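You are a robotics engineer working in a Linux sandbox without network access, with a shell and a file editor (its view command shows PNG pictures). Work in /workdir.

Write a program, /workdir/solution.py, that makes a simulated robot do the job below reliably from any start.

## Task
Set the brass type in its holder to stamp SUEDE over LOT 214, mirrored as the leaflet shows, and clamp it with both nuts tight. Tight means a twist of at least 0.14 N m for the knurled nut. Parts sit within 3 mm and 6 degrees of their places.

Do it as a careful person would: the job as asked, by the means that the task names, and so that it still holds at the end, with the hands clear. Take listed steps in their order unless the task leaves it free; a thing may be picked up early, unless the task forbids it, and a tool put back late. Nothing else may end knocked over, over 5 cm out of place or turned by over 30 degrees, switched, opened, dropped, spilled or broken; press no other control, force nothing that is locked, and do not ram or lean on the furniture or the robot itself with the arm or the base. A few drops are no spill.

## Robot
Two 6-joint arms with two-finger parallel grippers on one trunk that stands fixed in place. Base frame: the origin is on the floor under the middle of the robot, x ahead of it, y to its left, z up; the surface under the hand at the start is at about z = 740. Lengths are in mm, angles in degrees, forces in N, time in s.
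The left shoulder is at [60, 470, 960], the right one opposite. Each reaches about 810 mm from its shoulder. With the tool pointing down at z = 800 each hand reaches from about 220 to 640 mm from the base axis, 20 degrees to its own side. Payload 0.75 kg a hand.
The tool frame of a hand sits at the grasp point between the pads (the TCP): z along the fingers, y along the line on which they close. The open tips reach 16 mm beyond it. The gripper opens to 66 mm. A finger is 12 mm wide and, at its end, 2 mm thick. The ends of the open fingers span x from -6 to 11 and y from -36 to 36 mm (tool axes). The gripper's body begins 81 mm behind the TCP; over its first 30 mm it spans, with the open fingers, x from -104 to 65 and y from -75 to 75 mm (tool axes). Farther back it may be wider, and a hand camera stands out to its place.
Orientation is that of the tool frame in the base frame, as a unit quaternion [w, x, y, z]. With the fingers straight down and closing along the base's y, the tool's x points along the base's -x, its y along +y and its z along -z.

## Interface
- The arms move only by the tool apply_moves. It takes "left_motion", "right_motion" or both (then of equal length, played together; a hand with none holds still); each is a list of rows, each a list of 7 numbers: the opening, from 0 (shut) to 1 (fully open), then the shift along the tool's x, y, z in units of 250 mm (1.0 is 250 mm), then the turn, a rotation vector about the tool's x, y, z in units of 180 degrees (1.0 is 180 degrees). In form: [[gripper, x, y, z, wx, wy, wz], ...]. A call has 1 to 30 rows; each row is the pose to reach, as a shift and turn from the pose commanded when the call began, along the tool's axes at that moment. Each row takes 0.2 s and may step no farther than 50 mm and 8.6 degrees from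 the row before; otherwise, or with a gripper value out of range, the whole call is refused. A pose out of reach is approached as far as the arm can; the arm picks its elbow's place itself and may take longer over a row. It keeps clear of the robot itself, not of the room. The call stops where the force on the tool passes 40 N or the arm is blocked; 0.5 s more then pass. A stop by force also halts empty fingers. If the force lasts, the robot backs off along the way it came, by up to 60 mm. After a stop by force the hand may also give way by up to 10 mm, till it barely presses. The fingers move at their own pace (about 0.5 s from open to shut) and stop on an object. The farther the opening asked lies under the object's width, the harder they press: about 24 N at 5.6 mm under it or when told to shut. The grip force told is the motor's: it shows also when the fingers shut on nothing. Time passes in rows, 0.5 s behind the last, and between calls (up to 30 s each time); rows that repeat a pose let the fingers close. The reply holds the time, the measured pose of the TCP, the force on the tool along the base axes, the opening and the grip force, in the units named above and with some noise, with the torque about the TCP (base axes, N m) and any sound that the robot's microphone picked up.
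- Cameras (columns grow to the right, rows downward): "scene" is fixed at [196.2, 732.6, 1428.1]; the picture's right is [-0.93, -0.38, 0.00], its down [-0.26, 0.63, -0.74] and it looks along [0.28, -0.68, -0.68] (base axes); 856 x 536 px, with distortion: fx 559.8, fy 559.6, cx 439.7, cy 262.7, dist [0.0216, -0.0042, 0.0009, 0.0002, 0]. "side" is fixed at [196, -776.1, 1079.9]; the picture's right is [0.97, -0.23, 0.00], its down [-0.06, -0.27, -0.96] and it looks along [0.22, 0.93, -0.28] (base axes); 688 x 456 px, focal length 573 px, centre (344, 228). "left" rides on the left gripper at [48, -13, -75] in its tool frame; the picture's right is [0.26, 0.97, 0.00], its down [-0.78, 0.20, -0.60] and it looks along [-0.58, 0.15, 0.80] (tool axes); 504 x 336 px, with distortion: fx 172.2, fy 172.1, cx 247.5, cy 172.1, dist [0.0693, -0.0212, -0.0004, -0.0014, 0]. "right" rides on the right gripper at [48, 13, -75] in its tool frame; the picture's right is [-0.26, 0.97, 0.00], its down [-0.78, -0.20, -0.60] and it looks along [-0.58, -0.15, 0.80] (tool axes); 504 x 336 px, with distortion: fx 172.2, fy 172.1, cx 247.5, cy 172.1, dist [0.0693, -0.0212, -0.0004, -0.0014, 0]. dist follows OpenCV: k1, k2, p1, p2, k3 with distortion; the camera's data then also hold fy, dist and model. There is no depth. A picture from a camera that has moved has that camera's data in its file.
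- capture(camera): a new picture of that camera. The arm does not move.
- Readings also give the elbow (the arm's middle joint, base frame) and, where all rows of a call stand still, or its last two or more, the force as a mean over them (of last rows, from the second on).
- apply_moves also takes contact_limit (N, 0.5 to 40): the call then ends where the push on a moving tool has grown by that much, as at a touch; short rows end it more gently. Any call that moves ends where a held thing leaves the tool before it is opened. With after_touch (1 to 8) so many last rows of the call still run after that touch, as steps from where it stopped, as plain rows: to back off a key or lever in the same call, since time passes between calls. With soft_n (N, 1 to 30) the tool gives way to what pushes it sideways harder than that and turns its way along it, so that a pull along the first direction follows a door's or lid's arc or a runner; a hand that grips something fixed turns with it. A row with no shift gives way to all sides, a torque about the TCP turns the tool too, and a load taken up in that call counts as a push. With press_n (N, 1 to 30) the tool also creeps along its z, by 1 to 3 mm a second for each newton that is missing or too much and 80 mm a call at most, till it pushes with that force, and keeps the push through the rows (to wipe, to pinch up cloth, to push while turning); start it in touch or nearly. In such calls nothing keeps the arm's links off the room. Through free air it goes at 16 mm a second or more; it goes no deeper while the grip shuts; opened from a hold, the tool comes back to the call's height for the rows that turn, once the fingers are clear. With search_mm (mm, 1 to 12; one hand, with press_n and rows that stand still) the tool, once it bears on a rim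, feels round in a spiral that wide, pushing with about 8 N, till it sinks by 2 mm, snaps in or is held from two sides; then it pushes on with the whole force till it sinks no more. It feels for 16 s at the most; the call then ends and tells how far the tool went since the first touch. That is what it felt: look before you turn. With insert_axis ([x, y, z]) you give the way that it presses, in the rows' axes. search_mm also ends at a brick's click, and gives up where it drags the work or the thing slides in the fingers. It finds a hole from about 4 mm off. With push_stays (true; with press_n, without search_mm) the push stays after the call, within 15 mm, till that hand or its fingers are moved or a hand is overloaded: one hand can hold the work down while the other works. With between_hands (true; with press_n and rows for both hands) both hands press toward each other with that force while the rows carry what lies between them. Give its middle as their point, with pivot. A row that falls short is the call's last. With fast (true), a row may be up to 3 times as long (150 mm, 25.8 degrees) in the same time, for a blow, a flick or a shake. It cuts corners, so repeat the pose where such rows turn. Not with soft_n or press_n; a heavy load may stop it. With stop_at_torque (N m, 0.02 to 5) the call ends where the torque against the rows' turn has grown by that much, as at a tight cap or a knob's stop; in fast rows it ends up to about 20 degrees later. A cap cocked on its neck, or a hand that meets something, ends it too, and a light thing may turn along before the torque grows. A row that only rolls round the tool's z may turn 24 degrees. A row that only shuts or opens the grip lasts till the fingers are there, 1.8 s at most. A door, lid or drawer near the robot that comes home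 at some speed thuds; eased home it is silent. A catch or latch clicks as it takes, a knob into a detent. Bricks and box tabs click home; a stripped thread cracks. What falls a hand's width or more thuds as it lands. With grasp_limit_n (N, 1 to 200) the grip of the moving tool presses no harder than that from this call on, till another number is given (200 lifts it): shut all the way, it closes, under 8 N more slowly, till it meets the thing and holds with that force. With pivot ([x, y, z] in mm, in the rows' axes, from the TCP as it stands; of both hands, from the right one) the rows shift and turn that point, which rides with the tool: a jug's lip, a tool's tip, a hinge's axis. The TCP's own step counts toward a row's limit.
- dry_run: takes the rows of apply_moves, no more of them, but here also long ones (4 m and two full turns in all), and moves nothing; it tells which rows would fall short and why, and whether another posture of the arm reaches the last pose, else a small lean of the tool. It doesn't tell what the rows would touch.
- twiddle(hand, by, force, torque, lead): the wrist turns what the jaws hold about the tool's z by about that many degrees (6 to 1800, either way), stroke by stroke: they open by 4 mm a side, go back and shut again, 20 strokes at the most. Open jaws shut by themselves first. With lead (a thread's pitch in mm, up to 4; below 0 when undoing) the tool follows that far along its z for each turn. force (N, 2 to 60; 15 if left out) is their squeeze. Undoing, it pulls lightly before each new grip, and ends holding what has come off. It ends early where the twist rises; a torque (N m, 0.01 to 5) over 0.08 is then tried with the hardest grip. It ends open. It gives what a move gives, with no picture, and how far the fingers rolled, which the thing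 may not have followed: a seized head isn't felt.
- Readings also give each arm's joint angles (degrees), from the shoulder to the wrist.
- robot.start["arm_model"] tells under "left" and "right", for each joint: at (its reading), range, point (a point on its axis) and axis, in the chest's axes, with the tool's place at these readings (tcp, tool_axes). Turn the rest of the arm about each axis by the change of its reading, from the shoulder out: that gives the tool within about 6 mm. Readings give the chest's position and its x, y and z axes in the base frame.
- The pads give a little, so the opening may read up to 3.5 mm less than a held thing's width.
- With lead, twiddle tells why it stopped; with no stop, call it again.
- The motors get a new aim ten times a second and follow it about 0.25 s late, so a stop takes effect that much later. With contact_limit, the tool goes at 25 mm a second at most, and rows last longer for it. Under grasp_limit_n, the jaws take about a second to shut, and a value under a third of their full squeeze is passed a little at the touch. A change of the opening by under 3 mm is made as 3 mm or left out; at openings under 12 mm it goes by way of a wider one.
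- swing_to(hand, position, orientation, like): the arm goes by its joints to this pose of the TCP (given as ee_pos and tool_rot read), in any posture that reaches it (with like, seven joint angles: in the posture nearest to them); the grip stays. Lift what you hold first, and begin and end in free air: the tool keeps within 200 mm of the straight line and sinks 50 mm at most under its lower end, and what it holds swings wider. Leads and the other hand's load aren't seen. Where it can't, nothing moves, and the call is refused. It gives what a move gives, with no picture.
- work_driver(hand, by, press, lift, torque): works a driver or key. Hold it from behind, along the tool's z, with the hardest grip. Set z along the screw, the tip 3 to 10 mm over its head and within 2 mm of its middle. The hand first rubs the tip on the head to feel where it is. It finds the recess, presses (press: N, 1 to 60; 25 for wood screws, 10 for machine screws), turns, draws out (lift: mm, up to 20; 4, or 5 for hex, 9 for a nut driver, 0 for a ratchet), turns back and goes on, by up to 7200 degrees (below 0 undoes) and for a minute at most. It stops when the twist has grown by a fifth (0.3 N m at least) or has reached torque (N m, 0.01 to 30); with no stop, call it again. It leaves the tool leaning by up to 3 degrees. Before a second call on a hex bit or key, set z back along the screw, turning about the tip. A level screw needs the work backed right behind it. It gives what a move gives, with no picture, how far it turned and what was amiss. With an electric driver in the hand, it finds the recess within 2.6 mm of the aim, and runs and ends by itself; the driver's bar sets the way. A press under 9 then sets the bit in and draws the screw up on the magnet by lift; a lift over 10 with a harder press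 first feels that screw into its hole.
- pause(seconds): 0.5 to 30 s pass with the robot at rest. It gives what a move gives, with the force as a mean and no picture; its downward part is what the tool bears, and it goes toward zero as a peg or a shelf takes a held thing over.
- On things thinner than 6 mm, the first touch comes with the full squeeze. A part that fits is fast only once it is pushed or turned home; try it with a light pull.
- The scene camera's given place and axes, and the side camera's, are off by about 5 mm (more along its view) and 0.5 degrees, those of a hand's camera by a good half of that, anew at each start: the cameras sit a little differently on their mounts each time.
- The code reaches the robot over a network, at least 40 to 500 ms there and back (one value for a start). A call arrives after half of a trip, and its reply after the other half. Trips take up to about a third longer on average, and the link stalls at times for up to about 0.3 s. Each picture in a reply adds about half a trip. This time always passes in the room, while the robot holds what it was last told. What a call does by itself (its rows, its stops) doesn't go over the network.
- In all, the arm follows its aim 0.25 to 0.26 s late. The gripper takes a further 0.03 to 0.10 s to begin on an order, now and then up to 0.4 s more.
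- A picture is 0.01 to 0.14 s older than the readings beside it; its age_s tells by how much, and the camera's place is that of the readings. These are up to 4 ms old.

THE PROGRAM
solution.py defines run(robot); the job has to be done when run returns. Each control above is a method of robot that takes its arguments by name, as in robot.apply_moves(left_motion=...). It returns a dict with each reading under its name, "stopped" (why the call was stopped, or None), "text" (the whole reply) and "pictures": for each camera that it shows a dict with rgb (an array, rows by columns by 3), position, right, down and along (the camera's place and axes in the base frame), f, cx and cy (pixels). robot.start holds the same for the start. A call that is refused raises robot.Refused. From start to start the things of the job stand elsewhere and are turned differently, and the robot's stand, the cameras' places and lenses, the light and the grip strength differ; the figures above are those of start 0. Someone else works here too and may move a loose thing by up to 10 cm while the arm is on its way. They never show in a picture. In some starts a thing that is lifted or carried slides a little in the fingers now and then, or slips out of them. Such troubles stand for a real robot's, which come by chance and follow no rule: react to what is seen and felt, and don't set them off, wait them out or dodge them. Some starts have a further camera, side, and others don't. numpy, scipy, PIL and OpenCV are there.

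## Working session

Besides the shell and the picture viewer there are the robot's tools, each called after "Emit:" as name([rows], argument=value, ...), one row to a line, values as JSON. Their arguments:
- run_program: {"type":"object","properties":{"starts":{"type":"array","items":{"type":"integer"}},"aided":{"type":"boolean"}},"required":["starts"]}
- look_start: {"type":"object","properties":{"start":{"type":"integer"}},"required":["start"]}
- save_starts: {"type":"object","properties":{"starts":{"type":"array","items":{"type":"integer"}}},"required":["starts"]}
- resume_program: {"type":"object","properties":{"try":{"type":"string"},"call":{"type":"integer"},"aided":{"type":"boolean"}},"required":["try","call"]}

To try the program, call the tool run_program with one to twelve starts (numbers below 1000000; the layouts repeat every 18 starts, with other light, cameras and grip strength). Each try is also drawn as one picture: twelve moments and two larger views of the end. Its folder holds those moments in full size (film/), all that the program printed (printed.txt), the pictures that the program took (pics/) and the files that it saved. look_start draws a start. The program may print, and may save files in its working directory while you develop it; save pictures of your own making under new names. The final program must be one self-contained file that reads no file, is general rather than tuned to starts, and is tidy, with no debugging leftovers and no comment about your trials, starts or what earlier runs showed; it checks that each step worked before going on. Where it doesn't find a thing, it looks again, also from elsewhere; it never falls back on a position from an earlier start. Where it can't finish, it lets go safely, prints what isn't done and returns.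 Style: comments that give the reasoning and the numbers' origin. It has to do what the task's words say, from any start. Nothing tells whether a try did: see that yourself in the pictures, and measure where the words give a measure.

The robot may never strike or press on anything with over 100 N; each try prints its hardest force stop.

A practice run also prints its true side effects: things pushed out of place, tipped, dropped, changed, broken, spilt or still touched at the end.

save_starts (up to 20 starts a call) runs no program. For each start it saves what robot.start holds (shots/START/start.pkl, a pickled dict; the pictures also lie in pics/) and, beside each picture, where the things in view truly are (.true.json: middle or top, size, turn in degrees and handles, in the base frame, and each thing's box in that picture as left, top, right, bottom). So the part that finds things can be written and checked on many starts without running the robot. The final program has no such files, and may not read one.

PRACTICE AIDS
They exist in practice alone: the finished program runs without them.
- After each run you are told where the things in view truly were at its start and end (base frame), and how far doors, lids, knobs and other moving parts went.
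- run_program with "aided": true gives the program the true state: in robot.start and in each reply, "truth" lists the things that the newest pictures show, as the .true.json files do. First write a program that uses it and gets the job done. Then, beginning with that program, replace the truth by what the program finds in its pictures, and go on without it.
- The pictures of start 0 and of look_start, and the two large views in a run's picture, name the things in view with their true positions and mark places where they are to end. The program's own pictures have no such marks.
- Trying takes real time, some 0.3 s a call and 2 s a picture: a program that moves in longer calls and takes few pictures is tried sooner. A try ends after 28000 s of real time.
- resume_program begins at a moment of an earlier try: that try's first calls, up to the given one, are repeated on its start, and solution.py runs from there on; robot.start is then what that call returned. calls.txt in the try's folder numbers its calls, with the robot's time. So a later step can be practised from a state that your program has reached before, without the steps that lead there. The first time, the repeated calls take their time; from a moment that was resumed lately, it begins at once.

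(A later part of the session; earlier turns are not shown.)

```bash
cd /workdir && cat m83.py; cat src/80_job.py
```

```text
exec(open('/workdir/lib.py').read())
import re
out=[]
for f in sorted(glob.glob('runs/05*/log.pkl')):
    d=pickle.load(open(f,'rb')); log=d['log']; S=open(f[:-7]+'say.txt').read().splitlines()
    def nuts(i):
        th=log[i][2].get('truth') or []; th=th['things'] if isinstance(th,dict) else th
        return [t for t in th if 'nut' in t['name']]
    caps=[i for i,l in enumerate(log) if l[0]=='capture']
    for k,l in enumerate(S):
        m=re.match(r'\[(\d+) \d+s\]   twists \[(.*)\] (\S+)',l)
        if not m: continue
        c=int(m[1]); tw=[float(x) for x in m[2].split()]
        after=next(i for i in caps if i>c); N=[t for t in nuts(after) if 772<t['centre'][2]<776]
        hand=[h for h in ('left','right') if h+'_motion' in log[c][1]][0]; p=np.array(log[c][2][hand+'_ee_pos'])
        if not N: continue
        t=min(N,key=lambda t:norm(np.array(t['centre'])-p)); xy=np.array(t['centre'][:2])
        hist=[(i,u) for i in caps if i<c for u in nuts(i) if norm(np.array(u['centre'][:2])-xy)<4]
        held=[(i,u) for i,u in hist if u['centre'][2]>781]
        if not held: continue
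        y0=held[-1][1]['yaw']; before=hist[-1][1]['yaw']
        lean=[int(x[1]) for s in S[:k] for x in [re.search(r'stroke \w+ lean (\d+)',s)] if x][-1]
        out.append((f[5:-8],wrap(y0-t['yaw'],360),np.mean(tw[-3:]),lean,tw[-6:],held[-1][1]['tilt'],log[c][2][hand+'_grip_force']))
for o in sorted(out,key=lambda o:o[1]): print(o[0],int(o[1]),round(o[2],2),'lean',o[3],*o[4:])


# ---------------------------------------------------------------- the job

# The leaflet's two lines, with the red stripe toward the setter: each is set from right to left.
LINES = {ROW_Y: ("S", "U", "E", "D", "E"), -ROW_Y: ("L", "O", "T", "spacer", "2", "1", "4")}
SYMMETRIC = ("O", "1", "spacer", "bar")         # the same after a half turn
GLYPH_TOP = 13 + FACE - POCKET_DEPTH            # heights over the holder's top
NUT_HOME, NUT_ON_TIP = BAR_HEIGHT + NUT_HEIGHT / 2, 16.3
PITCH = 1.0
ON_STUD = (0.3, 0.3, 2, 1, 1, 0.01)             # how far a nut's pose there may be off
# Over the 0.14 N m asked by the reading's friction and twice its scatter, and under the 0.3 at
# which weak pads begin to roll round a nut. Past its seat a nut takes 0.015 N m more for each
# degree, so a last turn of 6 degrees adds up to 0.09.
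TIGHT, RESERVE = 0.23, 6
# Places to try in turn (mm) where a hole does not find its stud at once.
FEELING = [0 * Z] + [about(Z, 135 * k) @ X * (0.6 + 0.08 * k) for k in range(8)]


class Job(Handler):

    def __init__(self, robot):
        super().__init__(robot)
        self.placed = {}        # the thing last put at each place of the holder

    def at_place(self, place):
        thing = self.placed.get(place)
        return thing if thing in self.fitted else None

    def fit(self, place, thing):
        self.placed[place] = thing
        self.fitted.append(thing)
        return thing

    def find(self, name):
        """A loose thing by its name. Type that lies with its face hidden is stood up and read."""
        kind, searched = "type" if name in SORTS else name, False
        while not (things := [thing for thing in self.loose if thing.name == name]):
            unread = [thing for thing in self.loose if thing.name == kind]
            if unread:
                likeliest = min(unread, key=lambda thing: abs(np.ptp(thing.shape.corners[:, 0]) - WIDTH[name]))
                self.put_down(self.fetch(likeliest, []))
            elif searched:
                raise Trouble(f"no {name} was found")
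            else:
                searched = True
                self.search_everywhere(kind)
        return min(things, key=lambda thing: self.holder.beside(thing.at[:2]) > 0)      # first off the holder

    # ---- a load over its seat, which is a pose in the holder's axes

    def tool_for(self, seat, shift):
        return self.holder.T @ shifted(seat, shift) @ inv(self.held.T)

    def offset(self, seat):
        return (self.local(self.active.tool @ self.held.T) - seat)[:3, 3]

    def bring(self, thing, goals, aside=0, lean_cost=1.0):
        """Carries a thing to above one of the goals, or to that far aside; returns that goal."""
        if thing.name in SYMMETRIC:
            goals = [goal @ pose(R=about(Z, half)) for goal in goals for half in (0, 180)]
        goal = self.local(self.fetch(thing, [self.holder.T @ goal for goal in goals], lean_cost).target)
        arm = self.active
        self.travel(arm, self.hover(arm, self.tool_for(goal, aside), arm.gap))
        self.check_both()
        return goal

    def check_both(self):
        view = self.active.look()
        if not self.check_load(view):
            raise Trouble(f"the {self.held.name} does not sit well in the fingers")
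        self.check_holder([view])

    def look_over(self, seat, shift):
        """A last look at load and holder from nearly the final posture, where the arm's errors
        are the same."""
        arm = self.active
        goal = self.tool_for(seat, shift)
        arm.approach(goal, Z * max((arm.tool - goal)[2, 3] - 4, 7), learning=0.5)
        self.check_both()

    # ---- the type

    @staticmethod
    def seat_of(y, index):
        """The rows are 1.4 mm shorter than their pockets; each piece is pushed to the right."""
        *before, name = LINES[y][:index + 1]
        x = POCKET_END - sum(WIDTH[other] for other in before) - WIDTH[name] / 2
        return pose([x, y, -POCKET_DEPTH - SHAPES[name].corners[:, 2].min()])

    def clear_holder(self, y, index):
        """Takes off what has fallen onto the holder, and what stands in the row after a gap."""
        for thing in filter(None, (self.at_place((y, later)) for later in range(index, len(LINES[y])))):
            self.fitted.remove(thing)
            self.loose.append(thing)
        while strays := [thing for thing in self.loose
                         if thing.name != "bar" and self.holder.beside(thing.at[:2]) < 0]:
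            self.put_down(self.fetch(min(strays, key=lambda thing: self.local(thing.T)[0, 3]), []))

    def set_piece(self, y, index):
        """A piece comes down 6 mm clear of its neighbour and is then slid up to it. The last one
        has no such room: it closes up the row while over the rim, and slides down the neighbour."""
        self.clear_holder(y, index)
        name, seat, outward = LINES[y][index], self.seat_of(y, index), np.sign(y) * Y
        last = index == len(LINES[y]) - 1
        short = index and (self.local(self.at_place((y, index - 1)).T) - self.seat_of(y, index - 1))[0, 3]
        clear = (min(short, 0) - 6) * X
        goal = self.bring(self.find(name), [shifted(seat, 4.5 * Z if last else clear + X)], clear if last else -X)
        seat, arm = pose(seat[:3, 3], goal[:3, :3]), self.active
        along = self.holder.T[:3, 0] * last
        down = along / 3 - Z

        for tries, across in enumerate(2 * (0.1, 0.7, -0.5, 0.1, 1.3, -1.1)):
            if tries % 3 == 0:
                self.look_over(seat, clear + (POCKET_DEPTH + 4) * Z)
            shift = across * outward + ((0.7 + 0.3 * tries) * X if last else clear)
            over = self.tool_for(seat, shift + (POCKET_DEPTH + 2) * Z)
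            arm.settle(over, -6 * down, 0.6 if last else 0.8, 1.2, against=along)
            start = self.offset(seat)  # DEV
            arm.nudge(shifted(over, 8 * down))
            say('  over', start, 'down', self.offset(seat), 'trim', arm.trim)  # DEV
            if self.offset(seat)[2] < POCKET_DEPTH - 2.5:
                break
        else:
            raise Trouble(f"the {name} does not go into its pocket")
        # Onto the floor, up to its neighbour, and out to the wall to leave the bar the most room.
        for depth in (1.5, 3.5):
            arm.nudge(self.tool_for(seat, 1.5 * X + 2 * outward - depth * Z))
            say('  slid', self.offset(seat))  # DEV
            if self.offset(seat)[2] < 1.5:
                break
        if self.offset(seat)[2] > POCKET_DEPTH - 2.5:
            raise Trouble(f"the {name} does not stay in its pocket")
        short = min(self.offset(seat)[0], 0)
        self.fit((y, index), self.let_go()).T = self.holder.T @ shifted(seat, short * X)
        for earlier in range(index):
            thing = self.at_place((y, earlier))
            thing.T = pose(apply(self.holder.T, self.seat_of(y, earlier)[:3, 3]), thing.T[:3, :3])
        self.check_pieces([arm.look()], [(y, index)])

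    def check_pieces(self, views, places):
        """Raises Lost for a piece that also further pictures do not show well seated."""
        self.check_holder(views)
        for place in places:
            thing, shown = self.at_place(place), views
            while not self.well_seated(shown, thing, self.seat_of(*place)):
                if len(shown) > len(views) + 2:
                    raise Lost(thing)
                shown = self.look_round(thing.at, 110, 1, shown)

    def well_seated(self, views, thing, seat):
        views = [self.screened(view, thing) for view in views]
        T, score = refine(views, thing.shape, thing.T, (2, 1, 1, 2, 2, 3))
        there = score > 0.15 if thing.name == "spacer" else glyph_match(views, thing.name, T) > 0.75
        miss = self.local(T) @ inv(seat)
        say('  seated', thing.name, (self.local(T) - seat)[:3, 3], round(tilt(miss), 1), round(wrap(yaw(miss), 180), 1), round(score, 2), thing.name != 'spacer' and round(glyph_match(views, thing.name, T), 2), len(views))  # DEV
        # Until its row is closed up, a piece may stand some way short of its seat.
        if there and (abs((self.local(T) - seat)[:3, 3] + 3 * X) < [5.5, 1.8, 1.8]).all() and max(
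                tilt(miss), abs(wrap(yaw(miss), 180))) < 5:
            thing.T = T
            return True
        return False

    def set_next_piece(self):
        """True when none is lacking and pictures from three sides show them all well seated."""
        places = [(y, index) for y, names in LINES.items() for index in range(len(names))]
        for place in places:
            if not self.at_place(place):
                say('PIECE', LINES[place[0]][place[1]]); checkpoint(self, f'piece{places.index(place)}')  # DEV
                self.set_piece(*place)
                return False
        self.check_pieces(self.look_round(self.holder.at, 120, 3), places)
        return True

    def set_type(self):
        if not any(self.insist(self.set_next_piece) for _ in range(40)):
            raise Trouble("the type does not stay in its place")

    # ---- the bar

    def measure_bar(self, bar, guesses):
        """Fits the bar to two close pictures of each end, starting from the best of the guesses.
        Each is also tried further along, where one side of a hole passes for the other."""
        views = [view for x in (STUD_X, -STUD_X) for view in self.look_round(apply(bar.T, x * X), 110, 2)]
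        screened = [self.screened(view, bar) for view in views]
        T, score = max((refine(screened, bar.shape, guess @ pose(along * X), (3, 3, 1, 2, 1, 3))
                        for guess in guesses for along in (0, -7, 7, -14, 14)), key=lambda fit: fit[1])
        say('  bar', apply(self.local(T), [[82, 0, 0], [-82, 0, 0]]).ravel(), round(score, 2), truth_miss(self, 'bar', T))  # DEV
        if score < 0.3:
            raise Lost(bar)
        bar.T = T
        if bar in self.fitted:
            self.check_holder(views)
            bar.T = T

    def drop_bar(self, bar):
        """The fingers have to stay above the glyphs, so the bar falls the last bit onto its studs."""
        self.measure_bar(bar, [bar.T])
        seat = self.bring(bar, [pose([0, 0, 32])])
        arm = self.active
        points = np.vstack([finger_points(arm.gap + RELEASE, [0]).reshape(-1, 3), self.load_points()])
        lowest = apply(self.local(self.tool_for(seat, 0)), points)[:, 2].min()
        height = (GLYPH_TOP + 1.2 - lowest) * Z
        self.look_over(seat, height + 2 * Z)
        arm.settle(self.tool_for(seat, height), 6 * Z, 0.4, 0.7, hold=12)       # hold: let it creep first
        say('  drop from', self.offset(seat) + [0, 0, 32])  # DEV
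        self.fit("bar", self.let_go())

    def guide_bar(self, bar, holes):
        """Takes the bar by its higher end, beyond the type, and feels it onto its studs."""
        high = np.argmax(holes[:, 2])
        lower = shifted(bar.T, -min(holes[high, 2] - BAR_HEIGHT, 8) * Z)
        move = Planner(self, bar, bar_pinches((68, -68)[high], 15), [lower]).first_move()
        if not move:
            raise Lost(bar, "cannot be taken by its end")
        arm, T = move.arm, self.grasp(bar, move)
        if T is None:
            return
        start = self.local(arm.tool)
        holes = apply(start @ T, [STUD_X * X, -STUD_X * X])
        span = holes[0] - holes[1]
        straight = pose(R=about(Z, -deg(np.arctan(span[1] / span[0])))) @ pose(-holes.mean(0) * [1, 1, 0])
        fall = holes[high, 2] - BAR_HEIGHT / 2
        for shift in FEELING:
            over = self.holder.T @ shifted(straight @ start, shift + Z)
            arm.approach(over, 4 * Z)
            arm.nudge(shifted(over, -min(fall, 12) * Z))
            say('  guided', (self.local(arm.tool) - straight @ start)[:3, 3], fall)  # DEV
            if (start - self.local(arm.tool))[2, 3] > min(fall, 12) - 4:
                break
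        self.let_go()

    def set_bar(self):
        if not self.at_place("bar"):
            bar = self.find("bar")
            if (abs(apply(self.local(bar.T), [STUD_X * X, -STUD_X * X])[:, :2]) < [STUD_X + 12, 8]).all():
                self.loose.remove(self.fit("bar", bar))     # it lies between the rows already
            else:
                self.drop_bar(bar)
        bar = self.at_place("bar")
        for _ in range(5):
            # Each end lies on the holder, on its stud's tip or on the type.
            heights = np.array([0, STUD_HEIGHT, GLYPH_TOP + 1]) + BAR_HEIGHT / 2
            self.measure_bar(bar, [self.holder.T @ pose([0, 0, (a + b) / 2], turn(Y * (b - a) / 2 / STUD_X))
                                   for a, b in itertools.product(heights, repeat=2)])
            holes = apply(self.local(bar.T), [STUD_X * X, -STUD_X * X])
            self.travel_z = TRAVEL_Z
            if holes[:, 2].max() < BAR_HEIGHT / 2 + 3.5:        # the heights scatter by 1 mm
                return
            self.guide_bar(bar, holes)
        raise Trouble("the bar does not go down over its studs")

    # ---- the nuts

    def search(self, thing):
        """A nut that was lost at a stud may well sit on it, and is then turned on from there."""
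        where = self.local(thing.T)[:2, 3]
        x = np.copysign(STUD_X, where[0])
        if thing.name == "nut" and norm(where - [x, 0]) < 15 and self.at_place(x) in (None, thing):
            self.forget(thing)
            nut = Thing("nut", self.holder.T @ pose([x, 0, NUT_ON_TIP]))
            views = [self.screened(view, nut) for view in self.look_round(nut.at, 110, 3)]
            nut.T, score = max((refine(views, nut.shape, shifted(nut.T, -down * Z), ON_STUD, (4, 3, 2, 2))
                                for down in np.linspace(0, NUT_ON_TIP - NUT_HOME, 3)), key=lambda fit: fit[1])
            say('  on stud?', self.local(nut.T)[:3, 3], round(score, 2))  # DEV
            if score > SURE and looks_like(views, nut):
                self.fit(x, nut)
                return
        super().search(thing)

    def start_nut(self, x):
        """Sets a nut on the stud's tip, into whose chamfer it sinks by 2.5 mm, and turns it on."""
        seat = self.bring(self.find("nut"), [pose([x, 0, NUT_ON_TIP], about(Z, degrees) @ about(X, flip))
                                             for degrees in range(0, 360, 20) for flip in (0, 180)],
                          lean_cost=30)
        arm, landings, veer = self.active, [], 0 * Z
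        for tries, shift in enumerate(FEELING):
            if tries % 3 == 0:
                self.look_over(seat, 6 * Z)
            # A stretched arm veers aside as it presses; the middle of that way is aimed.
            arm.settle(self.tool_for(seat, shift - veer / 2 + 4 * Z), 6 * Z, 0.4, 0.9)
            over = self.offset(seat)
            # Seen nearly along its axis, a nut may seem to have slid when it has not.
            arm.nudge(self.tool_for(seat, shift - veer / 2 - (2 + self.slid) * Z))
            veer = veer + ((self.offset(seat) - over) * [1, 1, 0] - veer) / (tries + 1)
            say('  over', over, 'down', self.offset(seat))  # DEV
            landings.append(self.offset(seat)[2] + self.slid)
            if landings[-1] < max(1.1, max(landings) - 2):
                break
        else:
            raise Trouble("the nut does not find its stud")
        self.held = None
        nut = self.fit(x, Thing("nut", self.holder.T @ pose([x, 0, NUT_ON_TIP])))
        rolls = self.free_rolls(arm, arm.joints_for(arm.tool), nut)
        if rolls[0] - 10 < deg(arm.q[5]) < rolls[1]:
            arm.spin(rolls[1] - deg(arm.q[5]), stop_at_torque=0.2, touching=True)
        arm.grip(NUT + RELEASE + 1)

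    def free_rolls(self, arm, q, nut):
        """The widest range of the wrist's roll in which the hand is clear and its pads stay
        within 7 degrees of upright."""
        rolls = np.arange(-160, 161, 4)
        poses = np.array([arm.tool_at(np.r_[q[:5], rad(roll)]) for roll in rolls])
        free = ((arm.slack(poses) > -3) & (abs(poses[:, 2, 1]) < np.sin(rad(7)))
                & (self.room(poses, NUT + RELEASE + 1, [nut, self.at_place("bar")]) > 1))
        runs, _ = ndimage.label(free)
        widest = rolls[runs == np.argmax(np.bincount(runs, free))]
        return (widest[0], widest[-1]) if free.any() else (0, 0)

    def stroke_for(self, nut, arms):
        """The arm, the tool's pose at the start of a stroke and the stroke's length in degrees.
        The tool's axis goes through the nut, and leans as little as leaves the elbow well bent."""
        tips = finger_points(NUT, [0]).reshape(-1, 3)
        for lean, arm in sorted(itertools.product(range(33), arms),
                                key=lambda option: option[0] + 2.5 * (option[1] is not self.active)):
            outward = unit((nut.at - arm.shoulder) * [1, 1, 0])
            T = pose(nut.at, about(np.cross(outward, Z), lean) @ from_above(np.cross(Z, outward)))
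            q = arm.joints_for(T @ pose((2 - TIP) * Z))
            if q[2] > rad(47) and (q[:5] > LOWEST[:5]).all() and (q[:5] < HIGHEST[:5]).all():
                first, last = self.free_rolls(arm, q, nut)
                if last - first > 15:
                    # The fingertips go down to the nut's underside, but stay 2 mm above the bar.
                    poses = [arm.tool_at(np.r_[q[:5], rad(roll)]) for roll in np.linspace(first, last, 9)]
                    lowest = min(apply(self.local(T), tips)[:, 2].min() for T in poses)
                    deeper = min(lowest - BAR_HEIGHT - 2, NUT_HEIGHT / 2 - 3)
                    return arm, poses[0] @ pose(deeper * Z), last - first
        raise Trouble("the nut cannot be reached")

    def measure_nut(self, view, nut):
        """Its height over the holder, to about 0.5 mm."""
        self.check_holder([view])
        T, score = refine([view], nut.shape, nut.T, ON_STUD)
        say('  nut', self.local(T)[:3, 3], round(score, 2), truth_miss(self, 'nut', T))  # DEV
        if score < 0.2 or not looks_like([view], nut):
            raise Lost(nut)
        return self.local(T)[2, 3]

    def tighten(self, arm, stroke):
        """Turns in small steps until the twist says tight (True) or the stroke is used up.

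        Leaning pads also rub up and down the nut, which reads as up to 0.01 N m for each degree
        of lean; so they have to show a higher twist, over more steps.
        """
        lean = 180 - tilt(arm.tool)
        count = min(3 + int(lean / 3), 10)
        twists = [0] * count
        while stroke > 0:
            step = 2 if twists[-1] > 0.1 else 7
            arm.spin(step)
            stroke -= step
            twists.append(arm.twist)
            if np.mean(twists[-count:]) > TIGHT + 0.002 * lean:
                say('  twists', np.array(twists[-12:]), arm.gap)  # DEV
                with contextlib.suppress(Trouble):      # the pads may come off a nut this tight
                    arm.spin(RESERVE)
                say('  reserve', round(arm.twist, 2), arm.gap, arm.reply["stopped"])  # DEV
                return True
        say('  twists', round(np.mean(twists[count:]), 2), round(max(twists), 2), arm.gap)  # DEV
        return False

    def turn_nut(self, x, rolled):
        """One stroke; returns its length in degrees, or 0 once the nut is tight."""
        if not self.at_place(x):
            self.start_nut(x)
        nut = self.at_place(x)
        arm, start, stroke = self.stroke_for(nut, self.arms)
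        if arm is self.active and norm((arm.tool - start)[:3, 3]) < 9 and arm.tool[:3, 2] @ start[:3, 2] > 0.998:
            arm.nudge(arm.tool @ pose(-5 * Z), 3)
            arm.spin(deg(arm.joints_for(start) - arm.q)[5])
        else:
            self.let_go()
            self.travel(arm, self.hover(arm, start @ pose(-20 * Z)), NUT + RELEASE + 1)
            self.check_holder([arm.look()])
            arm.approach(self.stroke_for(nut, [arm])[1] @ pose(-4 * Z), -16 * start[:3, 2], learning=0.5)
        # Flush with the stud's tip, a nut looks too high; the turns so far tell better.
        height = min(self.measure_nut(arm.look(), nut), self.local(nut.T)[2, 3] + 0.2)
        nut.T = self.holder.T @ pose([x, 0, max(height, NUT_HOME)])
        _, start, stroke = self.stroke_for(nut, [arm])
        arm.settle(start, -5 * start[:3, 2], 0.8, 1.0, hold=6)
        arm.grip(0)
        say('  stroke', arm.name, 'lean', round(180 - tilt(arm.tool)), stroke, 'gap', arm.gap, apply(self.local(arm.tool), TIP * Z) - x * X)  # DEV
        if not NUT - 4.5 < arm.gap < NUT + 1:
            raise Trouble("the fingers missed the nut")
        # Quickly while it is surely off the bar, then feeling for the twist.
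        quick = np.clip((height - NUT_HOME - 0.9) / PITCH * 360, 0, stroke)
        if quick > 0:
            quick = arm.spin(quick, stop_at_torque=0.2, touching=True)
        tight = quick < stroke and self.tighten(arm, stroke - quick)
        arm.grip(NUT + RELEASE + 1)
        nut.T = self.holder.T @ pose([x, 0, max(height - stroke / 360 * PITCH, NUT_HOME)])
        if not (tight or rolled):
            return stroke
        if self.measure_nut(arm.look(), nut) > NUT_HOME + 1.5:
            raise Trouble("a nut binds before it meets the bar")
        self.let_go()
        return 0

    def set_nut(self, x):
        """Weak pads may roll round a seated nut before the twist says tight. That too takes over
        0.2 N m, and it is certain once they have gone round twice with the nut down on the bar."""
        total = seated = 0
        while stroke := self.insist(self.turn_nut, x, seated > 720):
            total += stroke
            seated = (seated + stroke) * (self.local(self.placed[x].T)[2, 3] < NUT_HOME + 0.1)
            if total > 2 * 360 * (NUT_ON_TIP - NUT_HOME) / PITCH:
                raise Trouble("a nut does not get tight")


def run(robot):
    job = Job(robot)
    steps = [("finding the parts", lambda: job.insist(job.survey)),
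             ("setting the type", job.set_type),
             ("laying on the bar", lambda: job.insist(job.set_bar)),
             ("tightening the first nut", lambda: job.set_nut(STUD_X)),
             ("tightening the second nut", lambda: job.set_nut(-STUD_X))]
    try:
        while steps:
            say('STEP', steps[0][0]); job.layout and checkpoint(job, steps[0][0])  # DEV
            steps[0][1]()
            steps.pop(0)
    except Trouble as trouble:
        print(f"Not done: {', '.join(name for name, _ in steps)} ({trouble}).")
    job.astray.clear()
    try:
        job.insist(job.stand_back)
    except Trouble as trouble:
        print(f"The hand could not be taken clear ({trouble}).")
```

```bash
cd /workdir && grep -n -A70 "STEP tightening the first" runs/059_start68/say.txt | cut -c1-190
```

```text
274:[528 1160s] STEP tightening the first nut
275-[531 1178s]   confirm nut [ 0.01 -0.04 -0.  ] 0.54 True true[ 0.48 -0.27  0.49] yaw -81 tilt 0/0
276-[535 1188s]   grasp nut left lean 0 width 22.0 gap 19.4 final False [0.02 1.42 0.39]
277-[536 1188s]   load nut [-0.32  0.03 -0.01] [ 0.03  0.01 -0.  ] 0.53 gap 19.4 true[ 0.21  0.6  -0.46] yaw -73 tilt 0/1
278-[540 1201s]   slide [0.16 0.6  0.27 0.59 7.5  0.31] 0.59
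279-[540 1201s]   load nut [0.05 0.01 0.01] [ 0.02 -0.02  0.  ] 0.59 gap 19.4 true[ 0.01 -1.1   0.27] yaw -73 tilt 1/1
280-[545 1209s]   confirm nut [-1.17  0.71  0.  ] 0.61 True true[ 0.17 -0.18  0.5 ] yaw -72 tilt 0/0
281-[548 1221s]   confirm nut [ 0.1  -0.15 -0.  ] 0.57 True true[ 0.27 -0.33  0.5 ] yaw -74 tilt 0/0
282-[551 1229s]   grasp nut right lean 0 width 22.0 gap 20.0 final True [ 0.96 -0.23 -0.94]
283-[552 1229s]   load nut [-2.56 -0.01 -0.04] [-0.04  0.   -0.  ] 0.57 gap 20.0 true[ 0.13 -0.13 -1.05] yaw -78 tilt 0/0
284-[552 1229s]   slant 62 0.75 0
285-[555 1235s]   slide [-1.94  0.63 -1.77  0.65  6.62  0.28] 0.67
286-[555 1235s]   load nut [-0.91 -0.02 -0.02] [-0.08 -0.   -0.  ] 0.67 gap 19.8 true[ 0.62 -0.69 -0.97] yaw -81 tilt 0/0
287-[555 1235s]   holder [-0.16  0.41] 0.02 0.67 [True]
288-[557 1238s]   slide [0.31 0.72 0.38 0.72 8.25 0.25] 0.72
289-[557 1238s]   load nut [ 0.15 -0.02  0.03] [-0.07  0.01 -0.  ] 0.72 gap 19.8 true[ 0.12 -0.14 -0.9 ] yaw -81 tilt 0/0
290-[557 1238s]   holder [0.   0.02] -0.04 0.57 [True]
291-[563 1251s]   over [0.02 0.14 4.09] down [-1.24  0.38  2.47]
292-[567 1260s]   over [1.08 0.04 4.88] down [-0.16  1.47  2.27]
293-[570 1266s]   over [0.42 0.16 4.6 ] down [-0.02  0.84  1.59]
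294-[572 1268s]   slide [-1.94  0.45  5.04  0.21  5.3   0.21] 0.66
295-[572 1268s]   load nut [-1.67  0.06  0.01] [ 0.07 -0.01 -0.  ] 0.66 gap 19.4 true[ 0.03 -0.16 -0.51] yaw 80 tilt 0/2
296-[572 1268s]   holder [-0.01 -0.07] 0.03 0.59 [True]
297-[575 1275s]   over [ 0.47 -1.44  4.34] down [-1.45  0.81 -0.1 ]
298-[581 1284s]   holder [-0.02 -0.08] -0.09 0.55 [True]
299-[581 1284s]   nut [82.   -0.04 15.54] 0.58 true[ 0.83  0.05 -0.8 ] yaw 69 tilt 0/0
300-[583 1290s]   stroke right lean 0 320 gap 20.9 [ 0.62  0.96 11.92]
301-[591 1303s]   holder [-0.    0.02] -0.0 0.56 [True]
302-[591 1303s]   nut [81.97 -0.09 14.35] 0.56 true[-0.22  0.09 -0.99] yaw 26 tilt 0/0
303-[593 1309s]   stroke right lean 0 320 gap 20.9 [ 0.78  1.16 10.73]
304-[601 1322s]   holder [ 0.01 -0.05] -0.01 0.57 [True]
305-[601 1322s]   nut [81.84 -0.08 13.42] 0.53 true[-0.21  0.17 -0.91] yaw -14 tilt 0/0
306-[604 1331s]   stroke right lean 0 320 gap 20.2 [ 0.6   1.17 10.04]
307-[612 1344s]   holder [-0.    0.05] 0.03 0.56 [True]
308-[612 1344s]   nut [81.93 -0.04 12.55] 0.54 true[-0.12  0.13 -0.77] yaw -47 tilt 0/0
309-[614 1350s]   stroke right lean 0 320 gap 19.4 [1.25 0.08 8.97]
310-[622 1364s]   holder [-0.04  0.03] 0.02 0.56 [True]
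311-[622 1364s]   nut [81.99 -0.06 11.69] 0.51 true[-0.15  0.1  -0.63] yaw -87 tilt 0/0
312-[624 1369s]   stroke right lean 0 320 gap 19.6 [1.28 0.83 8.08]
313-[632 1382s]   holder [ 0. -0.] 0.02 0.56 [True]
314-[632 1382s]   nut [82.02 -0.   10.66] 0.45 true[-0.06  0.07 -0.66] yaw 50 tilt 0/0
315-[634 1388s]   stroke right lean 0 320 gap 19.6 [1.33 1.2  7.86]
316-[673 1423s]   twists 0.07 0.13 19.4
317-[679 1432s]   holder [0.16 0.16] 0.02 0.59 [True]
318-[679 1432s]   nut [82.   -0.01  9.7 ] 0.45 true[ 0.11  0.25 -0.63] yaw 10 tilt 0/0
319-[681 1438s]   stroke right lean 0 320 gap 19.8 [0.82 1.55 7.43]
320-[721 1473s]   twists [-0.01 -0.01  0.03 -0.01  0.06  0.12  0.09  0.1   0.21  0.25  0.18  0.33] 19.4
321-[722 1474s]   reserve 0.34 19.6 None
322-[724 1477s]   holder [0.37 0.27] -0.01 0.72 [True]
323-[724 1477s]   nut [82.08 -0.05  8.89] 0.42 true[ 0.43 -0.56 -1.46] yaw 61 tilt 0/0
324-[725 1479s] STEP tightening the second nut
325-[727 1493s]   confirm nut [ 0.01 -0.09 -0.  ] 0.57 True true[ 0.59 -0.56  0.48] yaw 81 tilt 0/0
326-[730 1500s]   grasp nut right lean 0 width 22.0 gap 19.4 final False [ 0.39 -0.68  0.41]
327-[731 1500s]   load nut [-1.14  0.02  0.03] [ 0.05  0.02 -0.  ] 0.67 gap 19.4 true[ 0.9  -0.76 -1.22] yaw 81 tilt 0/0
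328-[731 1500s]   slant 92 1 0
329-[734 1508s]   slide [-0.48  0.55 -0.3   0.54  7.67  0.29] 0.57
330-[734 1508s]   load nut [-0.33  0.    0.02] [ 0.01 -0.    0.  ] 0.57 gap 19.4 true[ 0.12 -0.31 -0.87] yaw 81 tilt 0/0
331-[739 1516s]   confirm nut [-0.69  1.94 -0.  ] 0.55 True true[0.49 0.12 0.5 ] yaw 81 tilt 0/0
332-[742 1528s]   confirm nut [-0.03  0.1   0.  ] 0.62 True true[0.46 0.22 0.5 ] yaw 81 tilt 0/0
333-[746 1538s]   grasp nut left lean 0 width 22.0 gap 19.6 final True [0.3  0.39 0.25]
334-[747 1538s]   load nut [0.48 0.03 0.01] [ 0.04 -0.02  0.  ] 0.61 gap 19.6 true[ 0.4  -0.13 -0.26] yaw 80 tilt 0/1
335-[747 1538s]   slant 60 0.75 0
336-[750 1543s]   slide [0.11 0.51 0.8  0.5  8.19 0.3 ] 0.48
337-[750 1543s]   load nut [-0.1   0.02  0.01] [0.04 0.01 0.  ] 0.48 gap 19.6 true[ 0.71 -0.41  0.37] yaw 79 tilt 0/0
338-[750 1543s]   holder [-0.2  -0.16] 0.1 0.75 [True]
339-[752 1546s]   slide [0.46 0.52 0.77 0.52 8.33 0.24] 0.52
340-[752 1546s]   load nut [0.19 0.03 0.01] [ 0.06 -0.    0.  ] 0.52 gap 19.6 true[ 0.5  -0.63  0.66] yaw 79 tilt 0/0
341-[752 1546s]   holder [0.02 0.04] -0.0 0.74 [True]
342-[758 1560s]   over [-0.16 -0.35  3.4 ] down [-0.02  0.22  0.45]
343-[765 1572s]   holder [-0.15  0.19] 0.13 0.72 [True]
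344-[765 1572s]   nut [-82.06   0.05  14.92] 0.54 true[ 0.18 -0.36 -0.71] yaw -85 tilt 0/0
```

```bash
cd /workdir && grep -A200 "STEP tightening the second" runs/059_start71/say.txt | cut -c1-170 | tail -42; cat tr.py
```

```text
[1055 1967s]   stroke right lean 19 40 gap 20.0 [-1.37 -1.27 11.42]
[1068 1977s]   twists 0.14 0.21 19.7
[1072 1981s]   holder [-0.04 -0.02] 0.04 0.75 [True]
[1072 1981s]   nut [-81.91  -0.    10.31] 0.52 true[ 0.38 -0.03 -0.95] yaw 86 tilt 0/0
[1074 1986s]   stroke right lean 19 40 gap 19.7 [-1.42 -1.45 11.75]
[1084 1994s]   twists 0.12 0.2 19.4
[1088 1998s]   holder [0.05 0.04] -0.05 0.75 [True]
[1088 1998s]   nut [-82.04  -0.11  10.06] 0.53 true[ 0.48 -0.12 -1.2 ] yaw -51 tilt 0/0
[1090 2003s]   stroke right lean 19 40 gap 19.7 [-1.56 -1.23 11.93]
[1100 2011s]   twists 0.13 0.22 19.4
[1104 2014s]   holder [ 0.04 -0.02] -0.01 0.74 [True]
[1104 2014s]   nut [-81.99  -0.04   9.95] 0.52 true[ 0.44 -0.09 -0.31] yaw -5 tilt 0/0
[1106 2020s]   stroke right lean 19 40 gap 19.7 [-2.11 -0.75 11.29]
[1119 2030s]   twists 0.15 0.27 19.4
[1123 2033s]   holder [-0.04  0.05] 0.03 0.73 [True]
[1123 2033s]   nut [-82.01  -0.06   9.8 ] 0.49 true[ 0.45 -0.06 -0.46] yaw 39 tilt 0/0
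[1125 2039s]   stroke right lean 19 40 gap 19.7 [-1.43 -1.33 11.69]
[1135 2046s]   twists 0.11 0.19 19.7
[1139 2051s]   holder [0.04 0.02] -0.01 0.76 [True]
[1139 2051s]   nut [-81.99   0.02   9.6 ] 0.5 true[ 0.38 -0.02 -0.65] yaw 90 tilt 0/0
[1143 2063s]   stroke right lean 19 40 gap 19.7 [-1.38 -1.15 10.93]
[1156 2073s]   twists 0.15 0.28 19.7
[1160 2077s]   holder [-0.05  0.03] -0.01 0.75 [True]
[1160 2077s]   nut [-82.02  -0.07   9.42] 0.52 true[ 0.41 -0.02 -0.83] yaw -49 tilt 0/0
[1163 2086s]   stroke right lean 19 40 gap 19.7 [-1.05 -1.36 10.54]
[1173 2093s]   twists 0.13 0.27 19.4
[1177 2098s]   holder [ 0.   -0.01] 0.0 0.73 [True]
[1177 2098s]   nut [-81.98  -0.03   9.29] 0.52 true[ 0.37 -0.   -0.96] yaw -6 tilt 0/0
[1179 2103s]   stroke right lean 19 40 gap 19.7 [-1.45 -1.48 11.17]
[1187 2109s]   twists 0.12 0.2 19.4
[1191 2113s]   holder [-0.    0.01] -0.0 0.73 [True]
[1191 2113s]   nut [-82.03  -0.04   9.19] 0.52 true[ 0.38 -0.04 -1.06] yaw 40 tilt 0/0
[1193 2118s]   stroke right lean 19 40 gap 19.7 [-1.94 -0.95 11.34]
[1208 2130s]   twists 0.2 0.38 19.7
[1212 2133s]   holder [0.06 0.05] -0.01 0.76 [True]
[1212 2133s]   nut [-81.99  -0.02   9.11] 0.53 true[ 0.41  0.04 -1.14] yaw 81 tilt 0/0
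[1215 2142s]   stroke right lean 19 40 gap 20.2 [-1.21 -1.14 10.75]
[1222 2147s]   twists [0.   0.   0.   0.   0.   0.34 0.33 0.38 0.46 0.44 0.32 0.36] 20.2
[1223 2148s]   reserve 0.14 19.4 None
[1225 2150s]   holder [-0.13  0.25] -0.06 0.79 [True]
[1225 2150s]   nut [-82.04  -0.08   9.25] 0.5 true[ 0.24  0.24 -1.01] yaw 88 tilt 0/0
[1229 2157s] END cpu 79 MB 590
# tr.py run a b: true things that moved between captures
import pickle,sys,numpy as np
d=pickle.load(open(f'runs/{sys.argv[1]}/log.pkl','rb')); a,b=int(sys.argv[2]),int(sys.argv[3]); seen=set()
for i,(n,kw,rep) in enumerate(d['log']):
    th=rep.get('truth') or []; th=th['things'] if isinstance(th,dict) else th
    if n in('capture','start'):
        for t in th:
            k=(t['name'],*t['centre'],t['yaw'],t['tilt'])
            if k not in seen and a<=i<=b: print(i,*k)
            seen.add(k)
```

```bash
cd /workdir && ls runs/059_start57 runs/059_start57/film; cat runs/059_start57/printed.txt | head; grep -A12 "219 515s" runs/059_start60/say.txt | cut -c1-200; grep -B14 "219 515s" runs/059_start60/say.txt | cut -c1-200
```

```text
runs/059_start57:
calls.txt
film
film.png
log.pkl
pics
printed.txt
say.txt
solution.py

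runs/059_start57/film:
00_0s.png
01_55s.png
02_124s.png
03_200s.png
04_312s.png
05_496s.png
06_765s.png
07_945s.png
08_1168s.png
09_1443s.png
10_1778s.png
11_2147s.png
[219 515s]   force stop stopped in row 7 (left hand): the force on the tool passed its limit at 40 N (the readings are from after the stop); the commanded pose is now the measured one
[219 515s]   over [-0.1   1.29  9.91] down [0.56 2.22 8.02] trim [-1.06  0.06  0.61]
[225 530s]   over [ 0.14 -0.35  9.13] down [0.23 3.16 8.17] trim [-2.25  0.12  0.57]
[225 530s] TROUBLE the E does not go into its pocket
[240 560s]   spot type [328.44 105.4 ] False
[240 560s]   spot type [462.44  97.4 ] False
[240 560s]   spot type [333.   105.68] False
[240 560s] PIECE E
[242 565s]   confirm E [-0.15  0.06  0.  ] 0.98 True true[ 0.52 -0.    0.01] yaw 1 tilt 0/0
[245 572s]   grasp E left lean 0 width 16.0 gap 15.0 final True [-0.87  0.65 -0.22]
[246 572s]   load E [ 0.63 -0.15  0.03] [-0.22  0.06 -0.19] 0.67 gap 15.0 true[ 0.79 -0.61  0.16] yaw 0 tilt 0/0
[246 572s]   slant 88 1 0
[250 584s]   slide [0.07 0.68 0.23 0.69 0.6  0.69] 0.7
[250 584s]   load E [ 0.2  -0.04 -0.04] [-0.   -0.01 -0.01] 0.7 gap 15.0 true[ 0.14 -0.34 -0.36] yaw 0 tilt 0/0
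[194 460s]   holder [ 0.04 -0.11] 0.01 0.69 [True]
[197 467s]   over [-0.17  0.49 10.11] down [-0.05  2.3   7.67] trim [-0.5   0.03  0.11]
[199 472s]   over [-0.4   1.48  9.59] down [-0.06  4.72  7.87] trim [-0.5   0.03  0.11]
[202 479s]   over [-0.11 -0.56 10.08] down [-0.11  1.83  7.07] trim [-1.19  0.06  0.22]
[204 482s]   slide [-0.17  0.73 -0.05  0.74  0.32  0.74] 0.74
[204 482s]   load E [ 0.05  0.   -0.05] [-0.02 -0.08  0.1 ] 0.74 gap 15.0 true[ 0.1  -0.45  0.3 ] yaw 0 tilt 0/0
[204 482s]   holder [ 0.05 -0.02] -0.04 0.67 [True]
[207 489s]   over [-0.05 -0.1   8.98] down [0.22 1.34 7.06] trim [-0.67  0.04  0.52]
[210 496s]   over [0.11 0.53 9.08] down [0.21 1.44 7.05] trim [-1.18  0.06  0.69]
[212 500s]   over [ 0.02 -0.32  9.18] down [0.13 1.39 7.25] trim [-1.18  0.06  0.69]
[214 503s]   slide [-0.18  0.75 -0.05  0.75  0.18  0.75] 0.75
[214 503s]   load E [-0.   -0.03 -0.03] [ 0.15 -0.07  0.03] 0.75 gap 15.0 true[-0.29 -0.56  0.05] yaw 0 tilt 0/0
[214 503s]   holder [ 0.03 -0.11] 0.01 0.66 [True]
[217 510s]   over [ 0.17 -0.2  10.01] down [0.35 2.16 7.71] trim [-1.06  0.06  0.61]
[219 515s]   force stop stopped in row 7 (left hand): the force on the tool passed its limit at 40 N (the readings are from after the stop); the commanded pose is now the measured one
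[219 515s]   over [-0.1   1.29  9.91] down [0.56 2.22 8.02] trim [-1.06  0.06  0.61]
```

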